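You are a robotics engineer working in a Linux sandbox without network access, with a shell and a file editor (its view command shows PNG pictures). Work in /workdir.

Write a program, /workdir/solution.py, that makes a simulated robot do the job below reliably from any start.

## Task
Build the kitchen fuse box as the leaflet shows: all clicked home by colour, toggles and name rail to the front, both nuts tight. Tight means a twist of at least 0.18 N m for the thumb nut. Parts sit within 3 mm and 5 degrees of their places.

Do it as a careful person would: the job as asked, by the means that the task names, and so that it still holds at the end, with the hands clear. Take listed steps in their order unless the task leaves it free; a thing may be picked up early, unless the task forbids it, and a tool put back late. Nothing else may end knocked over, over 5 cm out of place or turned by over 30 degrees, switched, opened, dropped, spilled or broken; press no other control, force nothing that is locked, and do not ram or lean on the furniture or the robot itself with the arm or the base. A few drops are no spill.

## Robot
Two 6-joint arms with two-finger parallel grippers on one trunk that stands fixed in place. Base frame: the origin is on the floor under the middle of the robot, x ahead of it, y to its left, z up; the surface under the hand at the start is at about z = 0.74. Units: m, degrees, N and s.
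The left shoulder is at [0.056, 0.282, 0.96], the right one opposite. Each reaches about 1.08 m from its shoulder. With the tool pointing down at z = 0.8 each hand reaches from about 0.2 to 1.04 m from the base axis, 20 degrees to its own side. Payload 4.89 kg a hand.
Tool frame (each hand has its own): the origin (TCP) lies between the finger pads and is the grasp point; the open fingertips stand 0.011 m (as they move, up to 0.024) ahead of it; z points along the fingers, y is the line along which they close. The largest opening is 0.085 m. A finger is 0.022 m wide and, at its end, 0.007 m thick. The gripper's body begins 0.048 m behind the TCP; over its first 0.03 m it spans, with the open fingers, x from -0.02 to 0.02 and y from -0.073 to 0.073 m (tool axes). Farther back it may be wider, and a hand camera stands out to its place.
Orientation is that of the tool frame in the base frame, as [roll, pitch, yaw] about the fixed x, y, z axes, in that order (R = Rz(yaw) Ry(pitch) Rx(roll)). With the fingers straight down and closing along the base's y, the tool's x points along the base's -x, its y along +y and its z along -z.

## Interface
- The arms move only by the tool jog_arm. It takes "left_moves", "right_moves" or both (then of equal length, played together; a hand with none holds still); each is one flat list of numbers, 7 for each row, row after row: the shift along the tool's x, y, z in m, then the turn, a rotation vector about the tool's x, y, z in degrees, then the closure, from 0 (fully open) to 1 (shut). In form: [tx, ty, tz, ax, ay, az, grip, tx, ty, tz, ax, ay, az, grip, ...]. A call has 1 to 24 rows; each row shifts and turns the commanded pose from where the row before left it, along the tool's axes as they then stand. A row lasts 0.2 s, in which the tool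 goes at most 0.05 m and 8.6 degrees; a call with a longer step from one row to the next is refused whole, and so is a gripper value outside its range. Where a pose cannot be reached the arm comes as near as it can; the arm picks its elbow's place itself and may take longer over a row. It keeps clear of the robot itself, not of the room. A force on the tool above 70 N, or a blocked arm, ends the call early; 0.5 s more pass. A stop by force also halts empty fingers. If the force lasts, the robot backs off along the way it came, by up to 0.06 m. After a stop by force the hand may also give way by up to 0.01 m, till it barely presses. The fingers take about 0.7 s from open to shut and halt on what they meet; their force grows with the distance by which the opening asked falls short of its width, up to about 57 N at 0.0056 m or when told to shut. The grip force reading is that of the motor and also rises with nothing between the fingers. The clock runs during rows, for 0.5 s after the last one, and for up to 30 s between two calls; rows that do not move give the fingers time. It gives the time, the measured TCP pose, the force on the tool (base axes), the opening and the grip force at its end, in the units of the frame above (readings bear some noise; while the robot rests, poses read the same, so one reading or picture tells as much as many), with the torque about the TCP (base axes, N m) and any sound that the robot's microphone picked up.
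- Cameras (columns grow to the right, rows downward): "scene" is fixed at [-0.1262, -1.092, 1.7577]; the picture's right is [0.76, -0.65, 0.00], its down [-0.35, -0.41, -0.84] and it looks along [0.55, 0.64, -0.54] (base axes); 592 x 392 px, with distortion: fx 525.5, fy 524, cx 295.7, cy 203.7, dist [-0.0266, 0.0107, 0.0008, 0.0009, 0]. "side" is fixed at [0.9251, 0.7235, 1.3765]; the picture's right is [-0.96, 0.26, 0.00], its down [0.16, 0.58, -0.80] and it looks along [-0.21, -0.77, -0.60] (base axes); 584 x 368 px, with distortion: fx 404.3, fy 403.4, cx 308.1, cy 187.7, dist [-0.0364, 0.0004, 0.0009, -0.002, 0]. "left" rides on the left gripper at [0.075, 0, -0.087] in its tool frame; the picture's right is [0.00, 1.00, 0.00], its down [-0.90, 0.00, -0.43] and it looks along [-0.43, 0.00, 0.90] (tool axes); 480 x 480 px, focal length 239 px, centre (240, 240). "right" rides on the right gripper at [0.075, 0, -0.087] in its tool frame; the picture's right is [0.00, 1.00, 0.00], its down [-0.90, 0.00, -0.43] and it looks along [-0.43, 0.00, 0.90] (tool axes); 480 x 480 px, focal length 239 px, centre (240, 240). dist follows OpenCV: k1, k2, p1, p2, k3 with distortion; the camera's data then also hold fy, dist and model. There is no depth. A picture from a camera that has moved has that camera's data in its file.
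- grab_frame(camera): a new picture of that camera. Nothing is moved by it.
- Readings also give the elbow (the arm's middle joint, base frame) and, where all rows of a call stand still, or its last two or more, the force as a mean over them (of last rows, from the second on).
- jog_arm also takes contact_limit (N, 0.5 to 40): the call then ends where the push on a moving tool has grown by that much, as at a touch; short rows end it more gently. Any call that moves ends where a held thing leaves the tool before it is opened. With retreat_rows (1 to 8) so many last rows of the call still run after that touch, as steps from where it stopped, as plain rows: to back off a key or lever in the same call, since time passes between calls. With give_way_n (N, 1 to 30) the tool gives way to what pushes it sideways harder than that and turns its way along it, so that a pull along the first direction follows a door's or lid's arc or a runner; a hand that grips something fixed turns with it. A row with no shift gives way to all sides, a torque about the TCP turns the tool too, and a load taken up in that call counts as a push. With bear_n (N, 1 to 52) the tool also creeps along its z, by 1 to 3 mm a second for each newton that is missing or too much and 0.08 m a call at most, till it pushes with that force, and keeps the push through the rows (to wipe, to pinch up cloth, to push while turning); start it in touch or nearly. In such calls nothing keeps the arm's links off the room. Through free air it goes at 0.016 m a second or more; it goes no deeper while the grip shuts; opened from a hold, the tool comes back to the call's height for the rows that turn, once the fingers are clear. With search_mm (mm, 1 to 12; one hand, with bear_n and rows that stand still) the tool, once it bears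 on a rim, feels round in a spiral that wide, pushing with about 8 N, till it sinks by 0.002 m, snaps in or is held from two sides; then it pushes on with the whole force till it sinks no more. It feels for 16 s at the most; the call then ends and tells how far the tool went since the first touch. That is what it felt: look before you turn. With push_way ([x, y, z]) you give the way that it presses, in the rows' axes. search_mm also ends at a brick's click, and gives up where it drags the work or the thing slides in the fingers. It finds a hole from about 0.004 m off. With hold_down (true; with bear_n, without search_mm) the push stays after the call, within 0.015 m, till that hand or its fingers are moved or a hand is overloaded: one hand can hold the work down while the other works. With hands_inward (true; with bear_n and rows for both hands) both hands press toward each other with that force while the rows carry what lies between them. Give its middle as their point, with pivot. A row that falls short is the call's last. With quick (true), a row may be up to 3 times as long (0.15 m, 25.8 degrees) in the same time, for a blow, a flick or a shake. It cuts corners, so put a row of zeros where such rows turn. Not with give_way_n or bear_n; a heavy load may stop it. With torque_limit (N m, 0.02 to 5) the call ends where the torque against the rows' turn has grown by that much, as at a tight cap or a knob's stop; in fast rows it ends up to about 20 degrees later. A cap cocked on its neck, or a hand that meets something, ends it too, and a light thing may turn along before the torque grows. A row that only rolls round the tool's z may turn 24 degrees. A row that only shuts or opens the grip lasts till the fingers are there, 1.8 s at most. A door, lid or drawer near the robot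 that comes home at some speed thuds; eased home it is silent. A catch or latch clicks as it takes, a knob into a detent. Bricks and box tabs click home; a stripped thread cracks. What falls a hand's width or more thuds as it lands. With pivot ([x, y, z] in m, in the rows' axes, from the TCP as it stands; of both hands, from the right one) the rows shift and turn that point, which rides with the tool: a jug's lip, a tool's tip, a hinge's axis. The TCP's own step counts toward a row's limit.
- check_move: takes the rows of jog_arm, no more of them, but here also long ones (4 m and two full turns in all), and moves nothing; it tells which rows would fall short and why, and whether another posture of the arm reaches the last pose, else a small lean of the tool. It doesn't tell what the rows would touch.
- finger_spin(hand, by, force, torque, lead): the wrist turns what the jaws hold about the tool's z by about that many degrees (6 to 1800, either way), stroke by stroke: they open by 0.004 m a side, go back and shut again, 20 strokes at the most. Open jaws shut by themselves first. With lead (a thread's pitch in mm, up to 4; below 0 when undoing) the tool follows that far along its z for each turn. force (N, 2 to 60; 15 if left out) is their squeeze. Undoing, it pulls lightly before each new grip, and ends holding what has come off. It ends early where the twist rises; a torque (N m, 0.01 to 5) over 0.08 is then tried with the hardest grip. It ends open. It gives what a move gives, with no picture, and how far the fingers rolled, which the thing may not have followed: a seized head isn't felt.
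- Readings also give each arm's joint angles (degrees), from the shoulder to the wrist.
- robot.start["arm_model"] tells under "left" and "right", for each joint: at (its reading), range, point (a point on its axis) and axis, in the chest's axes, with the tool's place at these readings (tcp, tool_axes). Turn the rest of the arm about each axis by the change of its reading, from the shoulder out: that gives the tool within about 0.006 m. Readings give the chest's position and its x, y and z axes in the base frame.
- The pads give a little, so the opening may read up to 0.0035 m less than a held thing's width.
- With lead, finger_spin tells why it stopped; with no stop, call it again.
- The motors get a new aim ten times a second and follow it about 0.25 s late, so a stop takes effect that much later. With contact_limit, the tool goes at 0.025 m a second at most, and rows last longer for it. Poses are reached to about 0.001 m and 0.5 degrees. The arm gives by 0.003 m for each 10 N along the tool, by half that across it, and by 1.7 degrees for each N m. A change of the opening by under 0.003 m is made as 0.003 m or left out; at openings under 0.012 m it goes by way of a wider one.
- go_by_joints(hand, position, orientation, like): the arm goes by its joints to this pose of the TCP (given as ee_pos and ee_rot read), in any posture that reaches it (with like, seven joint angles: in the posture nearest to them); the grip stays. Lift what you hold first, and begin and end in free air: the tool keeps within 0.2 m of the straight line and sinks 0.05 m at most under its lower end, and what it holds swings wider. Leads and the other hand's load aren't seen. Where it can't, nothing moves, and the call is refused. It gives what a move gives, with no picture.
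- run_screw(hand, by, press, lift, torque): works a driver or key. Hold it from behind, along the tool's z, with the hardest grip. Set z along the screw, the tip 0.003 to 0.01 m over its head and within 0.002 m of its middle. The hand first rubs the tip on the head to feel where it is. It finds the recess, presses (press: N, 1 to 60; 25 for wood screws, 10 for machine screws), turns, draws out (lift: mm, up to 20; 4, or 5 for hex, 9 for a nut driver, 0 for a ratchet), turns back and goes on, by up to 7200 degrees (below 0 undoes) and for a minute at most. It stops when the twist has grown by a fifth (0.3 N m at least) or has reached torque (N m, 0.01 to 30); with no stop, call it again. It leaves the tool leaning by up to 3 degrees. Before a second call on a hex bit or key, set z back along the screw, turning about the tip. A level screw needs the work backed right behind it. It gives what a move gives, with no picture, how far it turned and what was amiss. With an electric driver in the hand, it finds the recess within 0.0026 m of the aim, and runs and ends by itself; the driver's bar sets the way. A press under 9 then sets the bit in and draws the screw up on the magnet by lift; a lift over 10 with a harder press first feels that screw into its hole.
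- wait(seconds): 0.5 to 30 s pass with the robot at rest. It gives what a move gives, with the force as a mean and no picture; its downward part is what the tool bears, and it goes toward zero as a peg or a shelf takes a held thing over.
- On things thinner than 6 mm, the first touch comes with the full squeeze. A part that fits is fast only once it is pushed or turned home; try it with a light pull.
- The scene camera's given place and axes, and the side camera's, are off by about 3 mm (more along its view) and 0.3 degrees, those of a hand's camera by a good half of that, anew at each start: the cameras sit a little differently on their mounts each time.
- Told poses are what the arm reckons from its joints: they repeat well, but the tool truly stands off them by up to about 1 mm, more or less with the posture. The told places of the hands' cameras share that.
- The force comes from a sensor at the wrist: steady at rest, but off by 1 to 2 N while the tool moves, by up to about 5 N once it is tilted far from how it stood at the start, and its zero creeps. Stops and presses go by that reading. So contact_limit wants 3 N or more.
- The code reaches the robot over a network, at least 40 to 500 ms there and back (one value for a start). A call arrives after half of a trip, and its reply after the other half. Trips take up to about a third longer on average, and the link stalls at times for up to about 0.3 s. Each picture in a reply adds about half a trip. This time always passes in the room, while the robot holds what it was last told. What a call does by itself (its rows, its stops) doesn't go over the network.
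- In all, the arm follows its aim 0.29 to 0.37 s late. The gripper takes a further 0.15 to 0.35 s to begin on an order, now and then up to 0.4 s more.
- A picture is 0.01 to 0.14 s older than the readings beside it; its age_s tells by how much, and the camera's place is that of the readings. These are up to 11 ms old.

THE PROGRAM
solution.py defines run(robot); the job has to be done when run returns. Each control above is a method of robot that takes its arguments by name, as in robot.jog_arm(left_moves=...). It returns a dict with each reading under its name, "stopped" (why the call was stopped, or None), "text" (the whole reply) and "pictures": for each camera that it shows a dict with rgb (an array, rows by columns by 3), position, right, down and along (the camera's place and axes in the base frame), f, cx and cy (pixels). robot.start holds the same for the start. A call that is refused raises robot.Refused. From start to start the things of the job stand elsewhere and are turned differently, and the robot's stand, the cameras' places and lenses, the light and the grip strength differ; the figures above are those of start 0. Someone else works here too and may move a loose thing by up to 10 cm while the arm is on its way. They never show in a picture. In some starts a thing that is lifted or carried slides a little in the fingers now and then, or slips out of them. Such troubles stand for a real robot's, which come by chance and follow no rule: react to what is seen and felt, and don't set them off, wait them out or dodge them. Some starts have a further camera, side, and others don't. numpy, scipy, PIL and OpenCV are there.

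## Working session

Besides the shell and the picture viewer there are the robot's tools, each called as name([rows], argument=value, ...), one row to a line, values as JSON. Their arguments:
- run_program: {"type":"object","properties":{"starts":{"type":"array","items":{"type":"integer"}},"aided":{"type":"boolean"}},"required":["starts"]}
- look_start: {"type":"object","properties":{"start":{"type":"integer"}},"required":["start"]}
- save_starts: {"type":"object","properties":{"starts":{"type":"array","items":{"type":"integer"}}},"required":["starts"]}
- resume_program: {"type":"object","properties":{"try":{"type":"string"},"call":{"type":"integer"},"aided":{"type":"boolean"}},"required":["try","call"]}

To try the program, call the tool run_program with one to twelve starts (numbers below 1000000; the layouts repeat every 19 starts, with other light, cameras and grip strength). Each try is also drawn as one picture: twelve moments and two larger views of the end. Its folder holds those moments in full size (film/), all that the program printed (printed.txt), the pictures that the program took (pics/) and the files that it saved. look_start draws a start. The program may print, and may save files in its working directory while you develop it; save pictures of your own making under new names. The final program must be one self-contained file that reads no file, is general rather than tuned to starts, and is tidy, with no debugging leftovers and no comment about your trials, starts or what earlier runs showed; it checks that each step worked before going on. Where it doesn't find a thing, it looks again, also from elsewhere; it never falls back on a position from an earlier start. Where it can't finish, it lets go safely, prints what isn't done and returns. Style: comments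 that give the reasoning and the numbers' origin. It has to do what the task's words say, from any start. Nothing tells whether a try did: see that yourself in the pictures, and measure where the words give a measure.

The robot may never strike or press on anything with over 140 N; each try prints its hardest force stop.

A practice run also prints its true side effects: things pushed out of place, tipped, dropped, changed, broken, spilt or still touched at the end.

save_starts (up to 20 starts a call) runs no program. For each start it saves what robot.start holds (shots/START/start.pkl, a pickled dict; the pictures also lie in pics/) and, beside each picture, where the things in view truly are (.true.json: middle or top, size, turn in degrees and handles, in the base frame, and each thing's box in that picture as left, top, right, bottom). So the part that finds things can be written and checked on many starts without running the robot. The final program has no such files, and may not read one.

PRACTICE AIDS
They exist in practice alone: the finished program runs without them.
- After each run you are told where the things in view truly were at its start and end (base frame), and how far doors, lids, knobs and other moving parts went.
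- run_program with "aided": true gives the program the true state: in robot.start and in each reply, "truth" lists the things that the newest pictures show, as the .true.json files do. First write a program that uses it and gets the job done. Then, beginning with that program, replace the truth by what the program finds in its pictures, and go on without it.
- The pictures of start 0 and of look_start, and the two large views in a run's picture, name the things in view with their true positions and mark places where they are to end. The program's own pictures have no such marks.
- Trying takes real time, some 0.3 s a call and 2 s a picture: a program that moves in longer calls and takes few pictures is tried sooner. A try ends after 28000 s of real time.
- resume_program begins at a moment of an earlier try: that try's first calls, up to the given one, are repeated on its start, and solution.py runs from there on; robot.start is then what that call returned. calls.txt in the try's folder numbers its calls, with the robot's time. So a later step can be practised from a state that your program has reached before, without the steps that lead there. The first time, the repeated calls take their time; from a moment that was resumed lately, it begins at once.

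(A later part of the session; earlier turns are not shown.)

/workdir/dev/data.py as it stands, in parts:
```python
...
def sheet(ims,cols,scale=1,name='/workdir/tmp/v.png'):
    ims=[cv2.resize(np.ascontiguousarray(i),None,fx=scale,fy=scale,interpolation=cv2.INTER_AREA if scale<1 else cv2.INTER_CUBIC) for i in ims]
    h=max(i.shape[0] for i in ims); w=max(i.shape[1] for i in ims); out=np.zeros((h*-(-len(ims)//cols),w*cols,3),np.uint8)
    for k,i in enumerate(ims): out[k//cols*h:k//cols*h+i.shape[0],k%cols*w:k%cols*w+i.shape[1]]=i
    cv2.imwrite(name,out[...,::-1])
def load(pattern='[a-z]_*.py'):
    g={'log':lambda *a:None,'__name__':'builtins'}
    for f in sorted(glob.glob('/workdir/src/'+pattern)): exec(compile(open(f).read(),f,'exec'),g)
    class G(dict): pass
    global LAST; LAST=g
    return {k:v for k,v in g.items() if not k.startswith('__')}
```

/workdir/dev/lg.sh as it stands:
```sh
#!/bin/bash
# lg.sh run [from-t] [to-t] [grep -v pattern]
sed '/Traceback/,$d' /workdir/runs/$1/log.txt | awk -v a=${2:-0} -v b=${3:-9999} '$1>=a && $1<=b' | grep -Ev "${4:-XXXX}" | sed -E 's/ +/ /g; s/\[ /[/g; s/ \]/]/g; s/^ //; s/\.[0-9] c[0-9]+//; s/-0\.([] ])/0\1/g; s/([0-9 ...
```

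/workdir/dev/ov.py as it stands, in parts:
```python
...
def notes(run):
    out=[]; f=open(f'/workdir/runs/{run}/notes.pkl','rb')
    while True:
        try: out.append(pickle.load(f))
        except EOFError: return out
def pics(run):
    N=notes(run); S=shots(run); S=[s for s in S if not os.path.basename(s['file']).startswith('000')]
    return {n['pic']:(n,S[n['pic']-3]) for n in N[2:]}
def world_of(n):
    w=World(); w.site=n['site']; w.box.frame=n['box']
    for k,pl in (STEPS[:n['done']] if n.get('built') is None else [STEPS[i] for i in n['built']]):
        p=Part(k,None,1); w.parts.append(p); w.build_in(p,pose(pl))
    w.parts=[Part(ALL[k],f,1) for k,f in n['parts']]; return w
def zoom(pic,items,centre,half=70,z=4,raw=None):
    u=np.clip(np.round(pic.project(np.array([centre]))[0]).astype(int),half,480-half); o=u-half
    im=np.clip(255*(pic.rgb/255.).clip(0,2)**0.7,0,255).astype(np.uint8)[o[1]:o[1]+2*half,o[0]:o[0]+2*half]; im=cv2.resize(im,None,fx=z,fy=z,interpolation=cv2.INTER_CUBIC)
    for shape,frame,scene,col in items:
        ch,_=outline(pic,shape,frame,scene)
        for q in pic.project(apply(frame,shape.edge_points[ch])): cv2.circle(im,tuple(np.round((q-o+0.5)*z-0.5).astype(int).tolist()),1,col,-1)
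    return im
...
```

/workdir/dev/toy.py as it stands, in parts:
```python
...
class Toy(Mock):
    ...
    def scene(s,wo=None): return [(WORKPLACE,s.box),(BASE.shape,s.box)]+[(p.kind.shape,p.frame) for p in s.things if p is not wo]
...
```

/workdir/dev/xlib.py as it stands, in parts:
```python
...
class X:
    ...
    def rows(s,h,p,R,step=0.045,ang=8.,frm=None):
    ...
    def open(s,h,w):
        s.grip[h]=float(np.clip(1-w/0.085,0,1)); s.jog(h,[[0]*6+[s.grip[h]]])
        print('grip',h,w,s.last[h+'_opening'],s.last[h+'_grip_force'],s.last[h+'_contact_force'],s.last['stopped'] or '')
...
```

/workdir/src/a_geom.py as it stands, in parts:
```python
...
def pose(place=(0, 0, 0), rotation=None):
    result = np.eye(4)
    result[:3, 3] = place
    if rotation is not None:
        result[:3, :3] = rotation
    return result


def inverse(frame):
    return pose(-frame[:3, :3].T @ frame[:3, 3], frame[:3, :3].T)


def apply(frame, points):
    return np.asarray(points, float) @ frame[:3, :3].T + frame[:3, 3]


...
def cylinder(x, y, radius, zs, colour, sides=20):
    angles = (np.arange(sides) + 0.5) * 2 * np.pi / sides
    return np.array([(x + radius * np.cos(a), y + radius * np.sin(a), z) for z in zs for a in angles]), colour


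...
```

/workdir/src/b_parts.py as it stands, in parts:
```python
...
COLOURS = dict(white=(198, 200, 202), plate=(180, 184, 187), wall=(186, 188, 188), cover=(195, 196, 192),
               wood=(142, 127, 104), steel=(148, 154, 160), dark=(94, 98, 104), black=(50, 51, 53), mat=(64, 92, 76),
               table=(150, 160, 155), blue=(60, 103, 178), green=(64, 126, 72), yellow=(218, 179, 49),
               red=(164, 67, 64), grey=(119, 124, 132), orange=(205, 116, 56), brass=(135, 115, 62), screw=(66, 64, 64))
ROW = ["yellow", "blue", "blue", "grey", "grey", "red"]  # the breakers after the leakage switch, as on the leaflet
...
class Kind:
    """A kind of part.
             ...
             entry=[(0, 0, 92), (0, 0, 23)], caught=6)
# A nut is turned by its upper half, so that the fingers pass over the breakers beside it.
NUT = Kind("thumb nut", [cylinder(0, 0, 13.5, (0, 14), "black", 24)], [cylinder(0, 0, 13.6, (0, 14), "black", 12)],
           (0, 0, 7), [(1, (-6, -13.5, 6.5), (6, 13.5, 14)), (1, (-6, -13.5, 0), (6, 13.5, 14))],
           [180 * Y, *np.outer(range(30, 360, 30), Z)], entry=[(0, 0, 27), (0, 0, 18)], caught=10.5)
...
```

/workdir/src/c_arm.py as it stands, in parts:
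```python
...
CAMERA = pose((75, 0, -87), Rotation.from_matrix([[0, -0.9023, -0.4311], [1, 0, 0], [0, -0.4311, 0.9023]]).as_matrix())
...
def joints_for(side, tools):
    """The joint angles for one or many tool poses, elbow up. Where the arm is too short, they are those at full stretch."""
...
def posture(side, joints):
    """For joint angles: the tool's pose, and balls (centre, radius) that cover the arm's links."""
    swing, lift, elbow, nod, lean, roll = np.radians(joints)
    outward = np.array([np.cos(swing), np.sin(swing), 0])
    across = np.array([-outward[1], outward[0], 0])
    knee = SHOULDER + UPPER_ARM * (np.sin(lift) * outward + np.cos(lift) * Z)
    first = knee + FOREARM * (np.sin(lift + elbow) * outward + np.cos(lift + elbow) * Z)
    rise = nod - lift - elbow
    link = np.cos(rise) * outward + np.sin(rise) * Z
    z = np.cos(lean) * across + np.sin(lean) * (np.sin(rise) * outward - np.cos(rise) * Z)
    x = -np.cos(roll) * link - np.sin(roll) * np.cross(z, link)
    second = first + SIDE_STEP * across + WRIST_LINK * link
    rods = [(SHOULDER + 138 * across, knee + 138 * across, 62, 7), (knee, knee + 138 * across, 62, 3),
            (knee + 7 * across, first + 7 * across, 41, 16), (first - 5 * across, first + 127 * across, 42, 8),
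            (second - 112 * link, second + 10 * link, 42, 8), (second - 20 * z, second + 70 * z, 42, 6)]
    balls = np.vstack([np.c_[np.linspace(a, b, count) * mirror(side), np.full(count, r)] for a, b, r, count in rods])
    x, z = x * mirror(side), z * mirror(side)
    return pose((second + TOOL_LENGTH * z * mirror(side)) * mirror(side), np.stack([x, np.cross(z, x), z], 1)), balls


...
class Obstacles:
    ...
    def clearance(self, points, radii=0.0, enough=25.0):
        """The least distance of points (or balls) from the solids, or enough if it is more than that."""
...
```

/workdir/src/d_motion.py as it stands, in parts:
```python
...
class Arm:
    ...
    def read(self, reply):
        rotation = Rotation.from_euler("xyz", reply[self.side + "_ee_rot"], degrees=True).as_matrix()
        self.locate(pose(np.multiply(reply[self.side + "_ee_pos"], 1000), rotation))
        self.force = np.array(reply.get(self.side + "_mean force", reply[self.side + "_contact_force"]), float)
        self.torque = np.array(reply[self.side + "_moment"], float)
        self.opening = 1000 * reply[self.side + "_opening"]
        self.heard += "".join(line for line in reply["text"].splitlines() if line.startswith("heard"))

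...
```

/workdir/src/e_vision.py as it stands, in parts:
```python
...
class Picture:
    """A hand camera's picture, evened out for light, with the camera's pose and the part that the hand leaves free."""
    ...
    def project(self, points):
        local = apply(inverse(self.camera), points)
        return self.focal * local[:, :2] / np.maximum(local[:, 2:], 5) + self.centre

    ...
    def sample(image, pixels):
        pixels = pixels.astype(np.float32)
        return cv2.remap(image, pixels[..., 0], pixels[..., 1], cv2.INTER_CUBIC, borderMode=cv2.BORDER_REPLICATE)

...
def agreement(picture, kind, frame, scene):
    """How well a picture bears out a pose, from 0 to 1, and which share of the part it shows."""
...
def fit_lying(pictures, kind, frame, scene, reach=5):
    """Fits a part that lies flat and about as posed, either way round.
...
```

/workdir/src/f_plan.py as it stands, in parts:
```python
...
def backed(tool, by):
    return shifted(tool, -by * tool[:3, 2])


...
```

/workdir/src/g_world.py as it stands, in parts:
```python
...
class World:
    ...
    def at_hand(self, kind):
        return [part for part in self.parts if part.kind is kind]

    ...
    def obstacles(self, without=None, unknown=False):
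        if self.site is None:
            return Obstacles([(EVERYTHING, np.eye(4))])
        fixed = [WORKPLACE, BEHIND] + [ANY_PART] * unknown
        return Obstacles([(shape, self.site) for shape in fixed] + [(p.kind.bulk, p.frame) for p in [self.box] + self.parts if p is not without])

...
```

```bash
cd /workdir/dev; export OMP_NUM_THREADS=1 OPENBLAS_NUM_THREADS=1; cat p1.py | head -40; cat data.py | head -50; cat > /tmp/m1.py <<'E'
import sys; sys.path.insert(0,'/workdir/dev')
from ov import *
import glob
for r in sorted(glob.glob('/workdir/runs/011_start*')):
    if not os.path.isdir(r): continue
    N=notes(os.path.basename(r)); out={}
    for n in N:
        m=(n['mount']-CAMERA)[:3,3]
        out.setdefault(n['side'],[]).append(tuple(m.round(1)))
    print(os.path.basename(r),{s:(v[0],v[-1],sum(1 for x in v if not any(x))) for s,v in out.items()})
E
python /tmp/m1.py | sed 's/np.float64//g'
```

```text
# planner over all layouts, kinematic only
from v2 import *
g=load('[a-h]_*.py'); globals().update(g)
import data; CAR=[]; data.LAST['log']=lambda *a: (CAR.append(a[1]) if a[0]=='   carry' else None, print(*a) if V else None)
from mock import Mock
KIND={'fuse box cover':COVER,'earth leakage switch':SWITCH,'hob breaker':BREAKERS['yellow'],'appliance breaker':BREAKERS['blue'],'socket breaker':BREAKERS['grey'],'light breaker':BREAKERS['red'],'neutral bar':NEUTRAL_BAR,'earth bar':EARTH_BAR,'comb busbar':BUSBAR,'thumb nut':NUT}
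V=sys.argv[-1]=="v"
def setup(L,flip):
    m=Mock(L); job=Job(m); w=job.world; w.site=w.box.frame=pose((*BOX[L],MAT),turn(-90*Z)); w.box.score=1; seen=[]
    for t in truth_of(L):
        if t['name'] not in KIND: continue
        k=KIND[t['name']]; c=np.array(t['centre'])*1000
        if any(np.linalg.norm(c-s)<5 for s in seen): continue
        seen.append(c)
        if t['tilt']<30: f=pose(rotation=turn(t['yaw']*Z))
        else:
            r=k.rests[1]; long=r[:3,1] if k is SWITCH else r[:3,0]
            f=pose(rotation=turn((t['yaw']+(90 if k is SWITCH else 0)+180*flip-np.degrees(np.arctan2(long[1],long[0])))*Z)@r[:3,:3])
        f=shifted(f,c-apply(f,k.shape.middle)); low=apply(f,k.shape.corners)[:,2].min()
        if k is not BUSBAR: f=shifted(f,((MAT if low>745 else MAT+TABLE)-low)*Z)
        w.parts.append(Part(k,f,1))
    return m,job
if __name__=='__main__':
 for L in map(int,sys.argv[1].split(',')):
  for flip in(0,1):
    m,job=setup(L,flip); w=job.world; out=[]; t0=time.time()
    job.park(); job.arm=job.arms[1]
    try:
      for kind,place in STEPS:
        o=''
        for n in range(6):
            mv=job.plan(kind,pose(place),0); job.use(mv.arm); arm=job.arm; part=mv.part
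            o+=f"{arm.side[0].upper()}{lean_of(part.frame@mv.grasp):.0f}/{lean_of(mv.target@mv.grasp):.0f}({mv.cost:.0f})"+(mv.facts.split(')')[0]+')' if not mv.facts.startswith('(0, 0)') else '')+('' if part.kind is kind else '!'+part.kind.name)
            job.travel(backed(part.frame@mv.approach,STANDOFF),mv.opening); arm.line(part.frame@mv.approach); arm.set_opening(mv.width); arm.load,arm.hold,arm.width=part,inverse(mv.grasp),mv.width
            arm.line(shifted(arm.tool,HOVER*Z)); job.travel(shifted(mv.target,w.site[:3,:3]@kind.entry[0] if mv.seats else HOVER*Z)@mv.grasp); arm.line(mv.target@mv.grasp); job.let_go(mv.release); o+=str(CAR[-1]).replace(' ','').replace('(','[').replace(')',']'); part.frame=mv.target
            if mv.seats: w.build_in(part,pose(place)); break
        else: o+='FAIL'
        out.append(o)
    except Exception as e:
        out.append('EXC '+repr(e))
import glob,json,pickle,cv2,numpy as np,os,re
from mock import truth_of
BOX={int(k):v for k,v in json.load(open('/workdir/dev/box.json')).items()}
def shot(f):
    f=os.path.splitext(f)[0]; d=json.load(open(f+'.json')); d={k:(np.array(v) if isinstance(v,list) else v) for k,v in d.items()}
    d['rgb']=cv2.imread(f+'.png')[...,::-1].copy(); d['side']='left' if f.endswith('left') else 'right'; d['file']=f; return d
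def shots(run): return [shot(f) for f in sorted(glob.glob(f'/workdir/runs/{run}/pics/*.png')) if re.search('left|right',os.path.basename(f))]
SURVEYS=sorted(int(d.split('start')[1]) for d in glob.glob('/workdir/runs/007_*'))
def sheet(ims,cols,scale=1,name='/workdir/tmp/v.png'):
    ims=[cv2.resize(np.ascontiguousarray(i),None,fx=scale,fy=scale,interpolation=cv2.INTER_AREA if scale<1 else cv2.INTER_CUBIC) for i in ims]
    h=max(i.shape[0] for i in ims); w=max(i.shape[1] for i in ims); out=np.zeros((h*-(-len(ims)//cols),w*cols,3),np.uint8)
    for k,i in enumerate(ims): out[k//cols*h:k//cols*h+i.shape[0],k%cols*w:k%cols*w+i.shape[1]]=i
    cv2.imwrite(name,out[...,::-1])
def load(pattern='[a-z]_*.py'):
    g={'log':lambda *a:None,'__name__':'builtins'}
    for f in sorted(glob.glob('/workdir/src/'+pattern)): exec(compile(open(f).read(),f,'exec'),g)
    class G(dict): pass
    global LAST; LAST=g
    return {k:v for k,v in g.items() if not k.startswith('__')}
011_start76 {'left': (((0.5), (-1.0), (-3.3)), ((0.5), (-1.0), (-3.3)), 0), 'right': (((-0.0), (-1.6), (-0.3)), ((-0.0), (-1.6), (-0.3)), 0)}
011_start77 {'left': (((0.2), (0.2), (0.7)), ((0.2), (0.2), (0.7)), 0), 'right': (((-0.8), (0.4), (1.7)), ((-0.8), (0.4), (1.7)), 0)}
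011_start78 {'left': (((-0.6), (0.6), (2.2)), ((-0.6), (0.6), (2.2)), 0), 'right': (((1.6), (0.2), (-1.1)), ((1.6), (0.2), (-1.1)), 0)}
011_start79 {'left': (((-0.6), (-2.8), (2.4)), ((-0.6), (-2.8), (2.4)), 0), 'right': (((-2.1), (-0.7), (3.0)), ((-2.1), (-0.7), (3.0)), 0)}
011_start81 {'left': (((-0.6), (0.3), (1.5)), ((-0.6), (0.3), (1.5)), 0), 'right': (((0.4), (0.8), (-0.2)), ((0.4), (0.8), (-0.2)), 0)}
011_start82 {'left': (((0.7), (1.3), (-0.9)), ((0.7), (1.3), (-0.9)), 0), 'right': (((1.0), (2.2), (-0.1)), ((1.0), (2.2), (-0.1)), 0)}
011_start83 {'left': (((-0.5), (0.6), (1.0)), ((-0.5), (0.6), (1.0)), 0), 'right': (((-2.3), (-0.3), (2.6)), ((-2.3), (-0.3), (2.6)), 0)}
011_start85 {'left': (((-1.1), (-0.6), (1.0)), ((-1.1), (-0.6), (1.0)), 0), 'right': (((-0.4), (-0.7), (-0.5)), ((-0.4), (-0.7), (-0.5)), 0)}
011_start88 {'left': (((-2.9), (-0.9), (2.9)), ((-2.9), (-0.9), (2.9)), 0), 'right': (((-1.5), (-1.5), (2.9)), ((-1.5), (-1.5), (2.9)), 0)}
011_start89 {'left': (((1.5), (-0.0), (-0.2)), ((1.5), (-0.0), (-0.2)), 0), 'right': (((-0.5), (0.5), (-2.8)), ((-0.5), (0.5), (-2.8)), 0)}
011_start92 {'left': (((0.8), (-1.2), (1.5)), ((0.8), (-1.2), (1.5)), 0), 'right': (((0.1), (-0.1), (-1.1)), ((0.1), (-0.1), (-1.1)), 0)}
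011_start94 {'left': (((-2.3), (-2.2), (0.3)), ((-2.3), (-2.2), (0.3)), 0), 'right': (((0.8), (0.0), (-0.4)), ((0.8), (0.0), (-0.4)), 0)}
```

```bash
cd /workdir/dev; export OMP_NUM_THREADS=1 OPENBLAS_NUM_THREADS=1; cat > /tmp/m2.py <<'E'
import sys; sys.path.insert(0,'/workdir/dev')
from ov import *
ims=[];rows=[]
for run in ['011_start79','011_start77','011_start92','011_start94']:
    P=pics(run); cnt=0
    for k,(n,s) in P.items():
        if n['site'] is None or not n['truth']: continue
        w=world_of(n); pic=Picture(s,n['mount'],n['opening'])
        for t in n['truth']:
            if t['name']!='thumb nut': continue
            c=np.array(t['centre'])*1000
            if c[2]>765: continue
            f=pose(c-7*Z); scene=[x for x in w.scene(*w.at_hand(NUT))]
            sc,sh=agreement(pic,NUT,f,scene)
            if sh<0.9: continue
            r=fit_lying([pic],NUT,f,scene,7); rows.append((run,k,r.score,np.linalg.norm(c-pic.eye),np.linalg.norm(r.frame[:2,3]-c[:2])))
            if r.score<0.46 and cnt<3: cnt+=1; ims.append(zoom(pic,[(NUT.shape,r.frame,scene,(255,0,255))],c,half=30,z=4)); print(rows[-1])
s=np.array([r[2] for r in rows]); print(len(s),np.percentile(s,[0,5,25,50,75,100]), np.percentile([r[4] for r in rows],[50,90,100]))
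sheet(ims,4)
E
python /tmp/m2.py | sed 's/np.float64//g'
```

```text
('011_start79', 5, (0.34814230283591224), (360.1370395762121), (0.6605611459070734))
('011_start79', 11, (0.34894195022372654), (316.21543791244267), (0.5076830057395038))
('011_start79', 13, (0.38540488711801285), (322.39457430502847), (0.5872368980255241))
('011_start77', 5, (0.3774854303990927), (400.1957826417236), (1.0264300420820485))
('011_start77', 7, (0.3019822422390065), (198.13742214569322), (0.48384442931419536))
('011_start77', 12, (0.30509835381491734), (197.35752111824794), (0.5957773394091596))
('011_start92', 12, (0.4216838945093933), (301.5238080110695), (1.7861121742157833))
('011_start92', 12, (0.45131893342571944), (300.68529022166473), (1.554528519624781))
('011_start92', 23, (0.40458587097637433), (302.81119028062614), (1.5752953564303156))
('011_start94', 5, (0.35327258899522246), (381.37920359048144), (0.8403549699752245))
('011_start94', 5, (0.4322619037264192), (377.61163595589585), (0.784600269915536))
('011_start94', 16, (0.030489534471123715), (361.4769581755537), (33.870584752370746))
267 [0.  0.3 0.5 0.7 0.8 0.9] [ 1.3  2.7 39.8]
```

View /workdir/tmp/v.png

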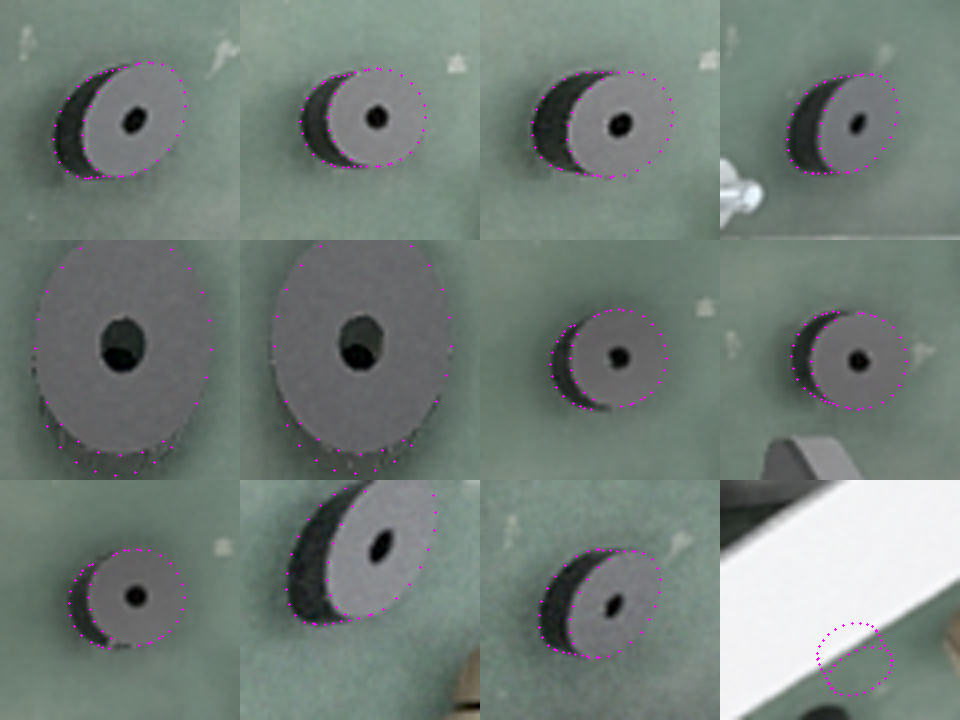

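```bash
cd /workdir/dev; export OMP_NUM_THREADS=1 OPENBLAS_NUM_THREADS=1; cat > /tmp/m3.py <<'E'
import sys; sys.path.insert(0,'/workdir/dev')
from ov import *
import glob
cases=[]
for r in sorted(glob.glob('/workdir/runs/011_start*')):
    if not os.path.isdir(r): continue
    run=os.path.basename(r); P=pics(run); cnt=0
    for k,(n,s) in list(P.items())[::2]:
        if n['site'] is None or not n['truth'] or cnt>12 or n['load']: continue
        w=world_of(n); pic=None
        for t in n['truth']:
            if t['name']!='thumb nut': continue
            c=np.array(t['centre'])*1000
            if c[2]>765: continue
            pic=pic or Picture(s,n['mount'],n['opening'])
            f=pose(c-7*Z); scene=[x for x in w.scene(*w.at_hand(NUT))]
            if agreement(pic,NUT,f,scene)[1]<0.9: continue
            r=fit_lying([pic],NUT,f,scene,7)
            if np.linalg.norm(r.frame[:2,3]-c[:2])>4 or r.score<0.15: continue
            cases.append((pic,f,scene,r)); cnt+=1
col=np.array([np.median(pic.sample(pic.rgb,pic.project(apply(r.frame,[(8*np.cos(a),8*np.sin(a),14) for a in range(12)]))[None])[0],0) for pic,f,scene,r in cases])
print(len(cases),np.percentile(col,[2,10,50,90,98],axis=0).round())
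print('old',np.percentile([c[3].score for c in cases],[0,2,5,25,50,75]).round(2))
for top in ((62,62,66),(70,70,74),(78,78,82)):
    COLOURS['sheen']=top
    K=Kind("thumb nut",[cylinder(0,0,13.5,(0.05,13.95),'black',24)]+[cylinder(0,0,13.49,zs,'sheen',24) for zs in((0,1),(13,14))]+[cylinder(0,0,3.2,(-0.1,14.1),'hole' ,8) if COLOURS.setdefault('hole',(30,32,32)) else 0],[cylinder(0,0,13.6,(0,14),'black',12)],(0,0,7),NUT.zones,[180*Y,*np.outer(range(30,360,30),Z)])
    rs=[fit_lying([pic],K,f,scene,7) for pic,f,scene,r in cases]
    print(top,np.percentile([r.score for r in rs],[0,2,5,25,50,75]).round(2),np.percentile([np.linalg.norm((r.frame-c[1])[:2,3]) for r,c in zip(rs,cases)],[50,90,100]).round(1))
E
time python /tmp/m3.py | sed 's/np.float64//g'
```

```text
131 [[ 46.  46.  48.]
 [ 49.  51.  52.]
 [ 62.  62.  63.]
 [ 89.  92.  95.]
 [105. 109. 113.]]
old [0.2 0.3 0.3 0.5 0.7 0.8]
(62, 62, 66) [0.2 0.5 0.5 0.6 0.7 0.7] [1.1 2.1 3.9]
(70, 70, 74) [0.1 0.5 0.6 0.7 0.7 0.7] [1.1 2.1 3.9]
(78, 78, 82) [0.1 0.5 0.6 0.6 0.7 0.7] [1.1 2.1 3.9]
real	0m42.326s
user	0m36.478s
sys	0m1.046s
```

```bash
cd /workdir/dev; export OMP_NUM_THREADS=1 OPENBLAS_NUM_THREADS=1; cat > /tmp/m4.py <<'E'
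import sys; sys.path.insert(0,'/workdir/dev')
from ov import *
ims=[]
def show(run,t0,t1,centre,half,z,mx=4):
    P=pics(run); c=0
    for k,(n,s) in P.items():
        if t0<=n['t']<=t1 and c<mx:
            w=world_of(n); pic=Picture(s,n['mount'],n['opening']); c+=1
            ims.append(zoom(pic,[],apply(w.site,centre),half=half,z=z)); last=n
    print(run,[(t['name'][:9],apply(inverse(w.site),np.array(t['centre'])*1000).round().tolist(),round(t['tilt']),round(t['yaw'])) for t in last['truth'] if np.linalg.norm(apply(inverse(w.site),np.array(t['centre'])*1000)-centre)<130])
show('011_start79',281,293,(260,-40,30),80,1.5)
show('011_start89',119,131,(317,-165,20),80,1.5)
show('011_start94',230,243,(-6,-217,-3),40,3)
sheet(ims,4)
E
python /tmp/m4.py | sed 's/np.float64//g'; cd ..; dev/lg.sh 011_start83 0 999 'pic |box |held |press|carry|shut|regrip|stroke|tighten|contact' | grep -B4 -A8 -i block | head -40
```

```text
011_start79 [('hob break', [247.0, -16.0, 36.0], 23, -90), ('appliance', [272.0, -51.0, 37.0], 4, -90), ('socket br', [374.0, -51.0, 36.0], 0, -90), ('socket br', [259.0, 80.0, 36.0], 0, -90), ('light bre', [321.0, -51.0, 36.0], 0, -90)]
011_start89 [('appliance', [271.0, -50.0, 36.0], 0, -90), ('socket br', [376.0, -50.0, 36.0], 0, -90), ('light bre', [323.0, -50.0, 36.0], 0, -90)]
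011_start94 [('earth bar', [-4.0, -217.0, -4.0], 90, 28)]
62 plan neutral bar left put (0, 0) cost 98 tests 53/258 room 2.1 3.5 zone 1 lean 60 30 w 70.0 85.0 80 tip [0 4.61 8.9]
70 review grey breaker 0.64 0.8 [-1.6 -1.1 -0.0] [-0.06 0.0 -0.0]
70 review yellow breaker 0.49 0.7 [-1.3 -0.88 0] [0.01 0.0 -0.5]
70 review neutral bar 0.77 1.0 [-1.1 -1.2 -0.0] [0.01 0.01 0.3]
76 STOP  1 (left hand): the arm was blocked (forearm on something outside)
76 touch 23.4 [1.2 -0.8 1.1]
78 STOP  1 (left hand): the arm was blocked (forearm on something outside)
78 touch 22.3 [0.5 -1 0.9]
78 TROUBLE something is in the way of the fingers
98 inspect [151.3 -226.2] 4
98 found neutral bar 0.6 [149.8 -225.9 -3.6] up [0 1 0]
98 plan neutral bar left put (0, 0) cost 105 tests 2/258 room 1.6 2.0 zone 1 lean 40 50 w 70.0 85.0 80 tip [0 1.65 10.3]
105 review blue breaker 0.57 0.9 [12.4 -11.49 0.4] [0.04 0.01 1.8]
105 review neutral bar 0.62 1.0 [1.0 -2.1 0.0] [0.1 0.0 -0.0]
124 put [0.6 -0.0 -1.6] [-1.7 0.3 1.6]
```

View /workdir/tmp/v.png

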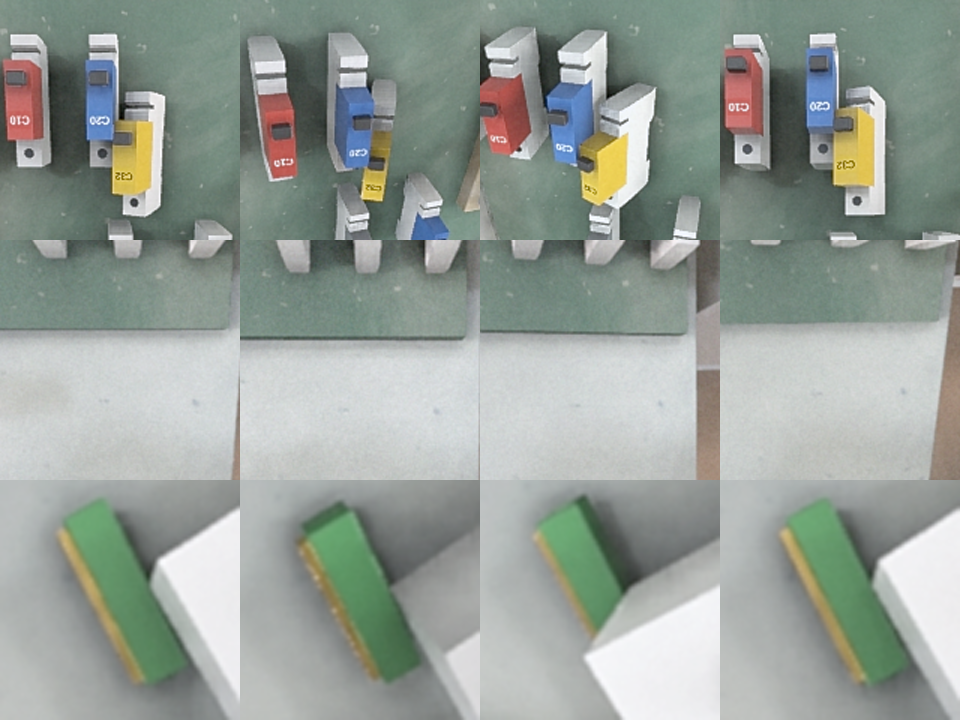

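```bash
cd /workdir/dev; export OMP_NUM_THREADS=1 OPENBLAS_NUM_THREADS=1; cat > /tmp/m5.py <<'E'
import sys; sys.path.insert(0,'/workdir/dev')
from ov import *
P=pics('011_start83')
for k,(n,s) in P.items():
    if 62<=n['t']<=106:
        w=world_of(n)
        tr=[(t['name'][:9],apply(inverse(w.site),np.array(t['centre'])*1000).round().tolist(),round(t['tilt'])) for t in n['truth'] if 'breaker' in t['name'] and 'earth' not in t['name']]
        print(k,round(n['t']),n['side'],tr)
    if 62<=n['t']<=72:
        tool=backed(n['tool'],-37); j=joints_for('left',tool); _,balls=posture('left',j); ob=w.obstacles()
        print('joints',j.round(1),'tool',tool[:3,3],tool[:3,2], 'site',w.site[:3,3])
        cl=np.array([ob.clearance(b[None,:3],b[3:],200) for b in balls]); 
        for i in np.argsort(cl)[:6]: print(i,apply(inverse(w.site),balls[i,:3]).round(),balls[i,3],cl[i].round(1))
E
python /tmp/m5.py | sed 's/np.float64//g'; ls /workdir/runs/011_start83 /workdir/runs/011_start83/film; grep -n "block" -B2 -A3 /workdir/runs/011_start83/calls.txt | cut -c1-400 | head -20
```

```text
8 70 left [('hob break', [330.0, 80.0, 36.0], 0), ('appliance', [270.0, -50.0, 36.0], 0), ('appliance', [190.0, 80.0, 36.0], 0), ('socket br', [375.0, -50.0, 36.0], 0), ('socket br', [260.0, 80.0, 36.0], 0), ('light bre', [322.0, -50.0, 36.0], 0)]
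joints [ 17.1  54.9 118.2 224.8  54.  155.2] tool [561.8 -23.6 771.7] [ 0.4 -0.7 -0.5] site [804.4  99.6 750.7]
34 [ -79. -414.   55.] 42.0 23.5
30 [-137. -388.   64.] 42.0 32.9
27 [-191. -371.   64.] 42.0 32.9
31 [-119. -394.   64.] 42.0 32.9
29 [-155. -382.   64.] 42.0 32.9
28 [-173. -377.   64.] 42.0 32.9
9 90 left [('hob break', [330.0, 80.0, 36.0], 0), ('appliance', [270.0, -50.0, 36.0], 0), ('appliance', [190.0, 80.0, 36.0], 0), ('socket br', [375.0, -50.0, 36.0], 0), ('socket br', [260.0, 80.0, 36.0], 0), ('light bre', [322.0, -50.0, 36.0], 0)]
10 93 left [('hob break', [330.0, 80.0, 36.0], 0), ('appliance', [270.0, -50.0, 36.0], 0), ('appliance', [190.0, 80.0, 36.0], 0), ('socket br', [375.0, -50.0, 36.0], 0), ('socket br', [260.0, 80.0, 36.0], 0), ('light bre', [322.0, -50.0, 36.0], 0)]
11 96 left [('hob break', [330.0, 80.0, 36.0], 0), ('appliance', [270.0, -50.0, 36.0], 0), ('appliance', [190.0, 80.0, 36.0], 0), ('socket br', [375.0, -50.0, 36.0], 0), ('socket br', [260.0, 80.0, 36.0], 0), ('light bre', [322.0, -50.0, 36.0], 0)]
12 99 left [('hob break', [330.0, 80.0, 36.0], 0), ('appliance', [270.0, -50.0, 36.0], 0), ('appliance', [190.0, 80.0, 36.0], 0), ('socket br', [375.0, -50.0, 36.0], 0), ('socket br', [260.0, 80.0, 36.0], 0), ('light bre', [322.0, -50.0, 36.0], 0)]
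13 106 left [('hob break', [330.0, 80.0, 36.0], 0), ('appliance', [270.0, -50.0, 36.0], 0), ('appliance', [190.0, 80.0, 36.0], 0), ('socket br', [375.0, -50.0, 36.0], 0), ('socket br', [260.0, 80.0, 36.0], 0), ('light bre', [322.0, -50.0, 36.0], 0)]
/workdir/runs/011_start83:
calls.txt
film
film.png
log.txt
notes.pkl
pics
printed.txt
solution.py

/workdir/runs/011_start83/film:
00_0s.png
01_28s.png
02_47s.png
03_76s.png
04_96s.png
05_121s.png
06_147s.png
07_182s.png
08_217s.png
09_279s.png
10_340s.png
11_395s.png
```

```bash
cd /workdir; python -c "
import cv2
i=cv2.imread('runs/011_start83/film/03_76s.png'); print(i.shape); cv2.imwrite('tmp/v.png',i)"
```

```text
(400, 640, 3)
```

View /workdir/tmp/v.png

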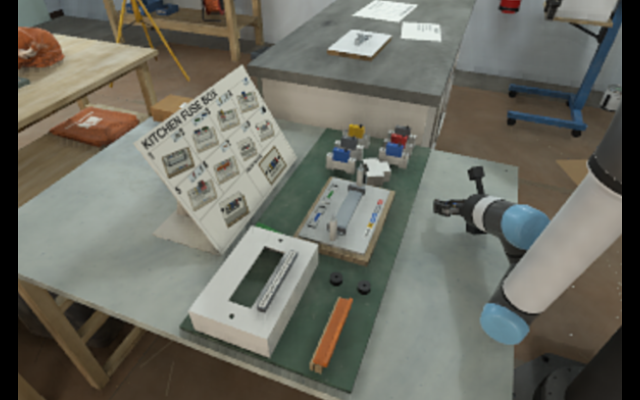

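```bash
cd /workdir
python - <<'E'
import re
def sub(f,a,b):
    s=open(f).read(); assert s.count(a)==1,(f,a,s.count(a)); open(f,'w').write(s.replace(a,b))
sub('src/c_arm.py','''            (knee + 7 * across, first + 7 * across, 41, 16), (first - 5 * across, first + 127 * across, 42, 8),
            (second - 112 * link, second + 10 * link, 42, 8), (second - 20 * z, second + 70 * z, 42, 6)]''',
'''            (knee + 7 * across, first + 7 * across, 50, 16), (first, first + 20 * across, 82, 2), (first, first + 127 * across, 55, 8),
            (second - 115 * link, second + 15 * link, 50, 8), (second - 20 * z, second + 70 * z, 44, 6)]''')
sub('src/b_parts.py','''brass=(135, 115, 62), screw=(66, 64, 64))''','''brass=(135, 115, 62), screw=(66, 64, 64),
               sheen=(70, 70, 74), hole=(30, 32, 32))''')
sub('src/b_parts.py','''# A nut is turned by its upper half, so that the fingers pass over the breakers beside it.
NUT = Kind("thumb nut", [cylinder(0, 0, 13.5, (0, 14), "black", 24)], [cylinder(0, 0, 13.6, (0, 14), "black", 12)],
           (0, 0, 7),''','''# A nut is turned by its upper half, so that the fingers pass over the breakers beside it. Its flat faces catch the light.
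NUT = Kind("thumb nut", [cylinder(0, 0, 13.5, (0.05, 13.95), "black", 24), cylinder(0, 0, 13.49, (0, 14), "sheen", 24),
                         cylinder(0, 0, 3.2, (-0.1, 14.1), "hole", 8)], [cylinder(0, 0, 13.6, (0, 14), "black", 12)],
           (0, 0, 7),''')
E
cd dev; export OMP_NUM_THREADS=1 OPENBLAS_NUM_THREADS=1; tail -5 p1.py; (python p1.py 0,1,2,3,4,5,6,7,8,9 > /tmp/pa.txt &  python p1.py 10,11,12,13,14,15,16,17,18 > /tmp/pb.txt; wait); cat /tmp/pa.txt /tmp/pb.txt | sed -E 's/\[[0-9,]+\]//g' | cut -c1-230
```

```text
        out.append(o)
    except Exception as e:
        out.append('EXC '+repr(e))
        if V: raise
    print(L,flip,'t=%.0f cpu=%.0f'%(m.t,time.time()-t0),' '.join(out),flush=True)
0 0 t=309 cpu=19 L40/50(146)L0/0(22) L10/10(123)L40/50(99)L0/0(22) L50/40(70)L0/0(12) R0/0(54) R0/0(20) R0/0(22) R0/0(20) R0/0(37) R0/0(21) L0/0(52) L0/0(22) L0/0(30) L0/0(32)
0 1 t=315 cpu=15 R10/10(122)R40/50(99)R0/0(22) R10/10(122)R40/50(99)R0/0(22) R20/70(105)R0/0(19) R0/0(21) R0/0(20) R0/0(22) R0/0(20) R0/0(37) R0/0(21) L0/0(52) L0/0(22) L0/0(30) L0/0(32)
1 0 t=303 cpu=14 R30/60(117)R0/0(23) L0/0(144)L60/30(96)L0/0(23) L60/30(153) R0/0(54) R0/0(20) R0/0(22) R0/0(20) R0/0(37) R0/0(22) L0/0(52) L0/0(22) L0/0(29) L0/0(31)
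1 1 t=336 cpu=16 R0/0(112)R40/50(97)R0/0(23) L0/0(142)L40/50(98)L0/0(22) L10/80(130)L0/0(14) R0/0(54) R0/0(20) R0/0(22) R0/0(20) R0/0(37) R0/0(22) L0/0(52) L0/0(22) L0/0(29) L0/0(31)
2 0 t=253 cpu=13 R0/0(19) R0/0(112)R40/50(99)R0/0(22) R0/0(12) R0/0(24) R0/0(20) R0/0(21) R0/0(21) R0/0(40) R0/0(21) R0/0(23) R0/0(37) R0/0(29) R0/0(30)
2 1 t=251 cpu=13 R0/0(19) R0/0(112)R40/50(98)R0/0(22) R0/0(12) R0/0(24) R0/0(20) R0/0(21) R0/0(21) R0/0(40) R0/0(21) R0/0(23) R0/0(37) R0/0(29) R0/0(30)
3 0 t=303 cpu=14 R10/10(119)R40/50(97)R0/0(23) R30/30(151)R30/60(109)R0/0(22) R0/0(12) R0/0(24) R0/0(20) R0/0(21) R0/0(20) R0/0(40) R0/0(21) R0/0(30) L0/0(53) L0/0(30) L0/0(32)
3 1 t=285 cpu=13 R30/60(119)R0/0(22) R50/40(151)R50/40(61)R0/0(21) R0/0(12) R0/0(21) R0/0(20) R0/0(21) R0/0(20) R0/0(36) R0/0(21) R0/0(30) L0/0(53) L0/0(30) L0/0(32)
4 0 t=337 cpu=16 R10/10(120)R40/50(97)R0/0(22) R20/20(135)L40/50(128)R0/0(51) R40/50(92)R0/0(17) R0/0(24) R0/0(20) R0/0(21) R0/0(20) R0/0(40) R0/0(21) L0/0(53) L0/0(22)None L0/0(30) R0/0(62)
4 1 t=325 cpu=15 R10/10(118)R40/50(98)R0/0(24) R20/20(136)R40/50(98)R0/0(22) R50/40(73)R0/0(20) R0/0(21) R0/0(20) R0/0(21) R0/0(20) R0/0(37) R0/0(21) L0/0(53) L0/0(22)None L0/0(30) R0/0(62)
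5 0 t=343 cpu=17 R20/20(128)!earth leakage switchR10/10(118)L40/50(130)L0/0(21) L0/0(116)L40/50(99)L0/0(21) L40/50(68)L0/0(13) R0/0(54) R0/0(20) R0/0(22) R0/0(20) R0/0(37) R0/0(22) L0/0(53) L0/0(22) L0/0(29) L0/0(31)
5 1 t=325 cpu=15 R30/60(118)R0/0(23) L0/0(144)R30/60(138)NoneR0/0(22) R40/50(92)NoneR0/0(17) R0/0(24) R0/0(20) R0/0(22) R0/0(20) R0/0(41) R0/0(22) L0/0(53) L0/0(22) L0/0(29) L0/0(31)
6 0 t=300 cpu=14 R0/0(108)R40/50(100)R0/0(24) R40/50(105)R0/0(24) R40/50(87)R0/0(17) R0/0(24) R0/0(20) R0/0(21) R0/0(21) R0/0(40) R0/0(21) R0/0(23) R0/0(37) R0/0(29) R0/0(30)
6 1 t=292 cpu=14 R0/0(108)R40/50(98)R0/0(22) R40/50(103)R0/0(21) R30/60(83)R0/0(14) R0/0(21) R0/0(20) R0/0(21) R0/0(21) R0/0(37) R0/0(21) R0/0(23) R0/0(37) R0/0(29) R0/0(30)
7 0 t=342 cpu=17 L20/20(169)L40/50(99)L0/0(21) L10/10(118)(-10, 0)L40/50(99)L0/0(22) L0/0(94)L30/60(78)L0/0(18) R10/10(81) R0/0(35) R0/0(23) R0/0(20) R0/0(38) R0/0(22) L0/0(52) L0/0(22) L0/0(29) L0/0(31)
7 1 t=317 cpu=15 L20/20(170)L30/60(103)L0/0(22) L40/50(115)(-10, 0)L0/0(22) L30/60(128)L0/0(19) R10/10(81) R0/0(35) R0/0(23) R0/0(20) R0/0(38) R0/0(22) L0/0(52) L0/0(22) L0/0(29) L0/0(31)
8 0 t=325 cpu=16 R0/0(109)!earth leakage switchR0/0(111)R40/50(99)R0/0(22) R0/0(107)R40/50(97)R0/0(24) R40/50(71)R0/0(20) R0/0(21) R0/0(20) R0/0(22) R0/0(20) R0/0(37) R0/0(21) L0/0(52) L0/0(22) L0/0(30) L0/0(31)
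8 1 t=301 cpu=14 R0/0(110)R60/30(96)R0/0(23) R30/60(118)R0/0(22) L60/30(174) R0/0(54) R0/0(20) R0/0(22) R0/0(20) R0/0(37) R0/0(21) L0/0(52) L0/0(22) L0/0(30) L0/0(31)
9 0 t=81 cpu=22 R10/10(141)NoneR40/50(99)R10/10(48) EXC GiveUp('no hand can get at the earth bar')
9 1 t=80 cpu=23 R10/10(141)NoneR40/50(99)R10/10(49) EXC GiveUp('no hand can get at the earth bar')
10 0 t=301 cpu=19 R0/0(110)R40/50(100)R0/0(22) R30/60(117)R0/0(22) R10/80(143)R0/0(20) R0/0(21) R0/0(20) R0/0(22) R0/0(21) R0/0(37) R0/0(21) L0/0(52) L0/0(22) L0/0(30) L0/0(31)
10 1 t=307 cpu=15 R30/60(118)R0/0(22) R0/0(112)L60/30(127)L0/0(22) L30/60(83)L0/0(13) R0/0(54) R0/0(20) R0/0(22) R0/0(21) R0/0(37) R0/0(21) L0/0(52) L0/0(22) L0/0(30) L0/0(31)
11 0 t=308 cpu=14 L30/60(151)L0/0(22) L0/0(110)L40/50(97)L0/0(21) L40/50(95)L0/0(17) R0/0(54) R0/0(20) R0/0(22) R0/0(21) R0/0(37) R0/0(21) L0/0(52) L0/0(22) L0/0(30) L0/0(31)
11 1 t=281 cpu=13 R30/60(118)R0/0(23) R30/60(118)R0/0(22) R40/50(71)R0/0(13) R0/0(21) R0/0(20) R0/0(22) R0/0(21) R0/0(37) R0/0(21) L0/0(52) L0/0(22) L0/0(30) L0/0(31)
12 0 t=305 cpu=15 R20/20(145)R30/60(103)L0/0(52) L0/0(97)L40/50(99)L0/0(24) L0/0(11) R0/0(54) R0/0(20) R0/0(22) R0/0(20) R0/0(38) R0/0(22) L0/0(52) L0/0(22) L0/0(29) L0/0(32)
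12 1 t=297 cpu=14 R20/20(145)R40/50(99)L0/0(51) L40/50(107)L0/0(22) L0/0(11) R0/0(54) R0/0(20) R0/0(22) R0/0(20) R0/0(38) R0/0(22) L0/0(52) L0/0(22) L0/0(29) L0/0(32)
13 0 t=310 cpu=15 R20/20(137)R40/50(99)R10/10(50) L30/60(185)L60/30(162) L10/10(39) R0/0(54) R0/0(20) R0/0(22) R0/0(20) R0/0(37) R0/0(21) L0/0(53) L0/0(22) L0/0(30) R0/0(62)
13 1 t=302 cpu=14 L40/50(146)L0/0(22) L30/30(159)L40/50(99)L10/10(48) L10/10(39) R0/0(54) R0/0(20) R0/0(22) R0/0(20) R0/0(37) R0/0(21) L0/0(53) L0/0(22) L0/0(30) R0/0(62)
14 0 t=316 cpu=16 R0/0(108)R60/30(96)R0/0(23) R10/10(121)R30/60(111)R0/0(22) R40/50(89)R0/0(14) R0/0(21) R0/0(20) R0/0(22) R0/0(20) R0/0(37) R0/0(21) L0/0(52) L0/0(22) L0/0(30) L0/0(31)
14 1 t=334 cpu=18 R0/0(110)R60/30(96)R0/0(23) R10/10(117)R40/50(98)R0/0(24) R10/10(145)R40/50(68)R0/0(19) R0/0(24) R0/0(20) R0/0(22) R0/0(20) R0/0(40) R0/0(21) L0/0(52) L0/0(22) L0/0(30) L0/0(31)
15 0 t=314 cpu=15 R10/10(118)R40/50(97)R0/0(22) R40/50(116)R0/0(23) R40/50(81)R0/0(13) R0/0(24) R0/0(20) R0/0(21) R0/0(20) R0/0(40) R0/0(21) R0/0(30) L0/0(53) L0/0(31) R0/0(61)
15 1 t=348 cpu=17 R10/10(119)R40/50(97)R0/0(23) R20/20(139)L40/50(129)R0/0(51) R0/0(117)R70/20(127)None R0/0(24) R0/0(20) R0/0(21) R0/0(20) R0/0(40) R0/0(21) R0/0(30) L0/0(53) L0/0(31) R0/0(61)
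16 0 t=300 cpu=14 R0/0(107)R40/50(98)R0/0(22) R40/50(118)R0/0(22) R30/60(81)R0/0(13) R0/0(24) R0/0(20) R0/0(21) R0/0(21) R0/0(40) R0/0(21) R0/0(23) R0/0(37) R0/0(29) R0/0(30)
16 1 t=318 cpu=15 R0/0(106)R30/60(112)R0/0(22) R0/0(108)R40/50(97)R0/0(23) R40/50(71)R0/0(13) R0/0(21) R0/0(20) R0/0(21) R0/0(21) R0/0(37) R0/0(21) R0/0(23) R0/0(37) R0/0(29) R0/0(30)
17 0 t=329 cpu=16 R30/60(81)!earth leakage switchR0/0(111)R40/50(100)R0/0(22) L10/10(154)L40/50(97)L0/0(22) L0/0(17) R0/0(54) R0/0(20) R0/0(22) R0/0(20) R0/0(37) R0/0(21) L0/0(52) L0/0(22) L0/0(30) L0/0(32)
17 1 t=304 cpu=14 R30/60(117)R0/0(22) L10/10(162)L60/30(96)L0/0(23) L60/30(160) R0/0(54) R0/0(20) R0/0(22) R0/0(20) R0/0(37) R0/0(21) L0/0(52) L0/0(22) L0/0(30) L0/0(32)
18 0 t=359 cpu=28 R30/60(154)R60/30(155) L0/0(65)!coverL50/50(203)(20, 0)L30/60(108)R0/0(58) R20/70(101)NoneR0/0(15) R0/0(24) R0/0(20) R0/0(22) R0/0(20) R0/0(40) R0/0(21) L0/0(53) L0/0(25) L0/0(30) R0/0(62)
18 1 t=359 cpu=31 R30/30(155)R40/50(99)R20/20(75) L0/0(65)!coverL50/40(164)(20, 0)L0/0(67)L0/0(65)L0/0(65)L0/0(65)FAIL R60/30(185) R0/0(21) R0/0(20) R0/0(22) R0/0(20) R0/0(37) R0/0(21) L0/0(53) L0/0(25) L0/0(30) R0/0(62)
```

```bash
cd /workdir; python - <<'E'
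def sub(f,a,b):
    s=open(f).read(); assert s.count(a)==1,(f,a,s.count(a)); open(f,'w').write(s.replace(a,b))
sub('src/c_arm.py','''(knee + 7 * across, first + 7 * across, 50, 16), (first, first + 20 * across, 82, 2), (first, first + 127 * across, 55, 8),
            (second - 115 * link, second + 15 * link, 50, 8), (second - 20 * z, second + 70 * z, 44, 6)]''',
'''(knee + 7 * across, first + 7 * across + 0.1 * (first - knee), 43, 18), (first - 15 * across, first + 127 * across, 43, 8),
            (second - 112 * link, second + 10 * link, 42, 8), (second - 20 * z, second + 70 * z, 42, 6)]''')
E
cd dev; export OMP_NUM_THREADS=1 OPENBLAS_NUM_THREADS=1; (python p1.py 9 > /tmp/pa.txt &  python p1.py 18 > /tmp/pb.txt; wait); cat /tmp/pa.txt /tmp/pb.txt | sed -E 's/\[[0-9,]+\]//g' | cut -c1-230; python - <<'E'
import pickle,glob
s=pickle.load(open(glob.glob('/workdir/shots/*/start.pkl')[0],'rb'))
import json
for j in s['arm_model']['left']['joints'] if 'joints' in s['arm_model']['left'] else s['arm_model']['left'].items(): print(j)
E
```

```text
9 0 t=326 cpu=21 R10/10(141)NoneR40/50(99)R10/10(48) R40/40(169)R60/30(98)R0/0(23) R40/50(73)R0/0(18) R0/0(21) R0/0(20) R0/0(21) R0/0(20) R0/0(36) R0/0(21) L0/0(58) L10/10(51) L0/0(31) R0/0(61)
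9 1 t=314 cpu=15 R10/10(141)NoneR40/50(99)R10/10(49) R40/40(171)R60/30(95)R0/0(22) R40/50(71)R0/0(14) R0/0(21) R0/0(20) R0/0(21) R0/0(20) R0/0(36) R0/0(21) L0/0(58) L10/10(51) L0/0(31) R0/0(61)
18 0 t=354 cpu=33 R40/50(150)L60/30(187) L0/0(34)!coverL50/50(203)(20, 0)L30/60(108)R0/0(58) R20/70(101)NoneR0/0(15) R0/0(24) R0/0(20) R0/0(22) R0/0(20) R0/0(40) R0/0(21) L0/0(53) L0/0(25) L0/0(30) R0/0(62)
18 1 t=328 cpu=15 R30/30(155)R40/50(99)R20/20(75) L40/40(213)(-10, 0)L40/50(98)R0/0(56) R60/30(145) R0/0(21) R0/0(20) R0/0(22) R0/0(20) R0/0(37) R0/0(21) L0/0(53) L0/0(22) L0/0(30) R0/0(62)
('at', [13.65, 6.62, 0.0, 101.47, 108.08, 89.99, 13.69])
('range', [[-170.0, 170.0], [-95.0, 112.0], [0.0, 0.0], [2.0, 164.0], [-66.0, 273.0], [-170.0, 170.0], [-175.0, 175.0]])
('point', [[0.06, 0.42, 0.0], [0.0274, 0.2859, 0.0], [0.0274, 0.2859, 0.0], [0.1059, 0.4016, 0.4222], [0.468, 0.3137, 0.3005], [0.4381, 0.1903, 0.3005], [0.5352, 0.1667, 0.2004]])
('axis', [[0.0, 0.0, -1.0], [0.236, 0.9718, 0.0], [0.0, 0.0, 0.0], [0.236, 0.9718, 0.0], [-0.236, -0.9718, 0.0], [0.9718, -0.236, -0.0002], [0.0002, 0.0001, 1.0]])
('slides', [False, False, False, False, False, False, False])
('tcp', [0.5352, 0.1667, 0.0584])
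('tool_axes', [[-1.0, -0.0006, 0.0002], [-0.0006, 1.0, -0.0001], [-0.0002, -0.0001, -1.0]])
```

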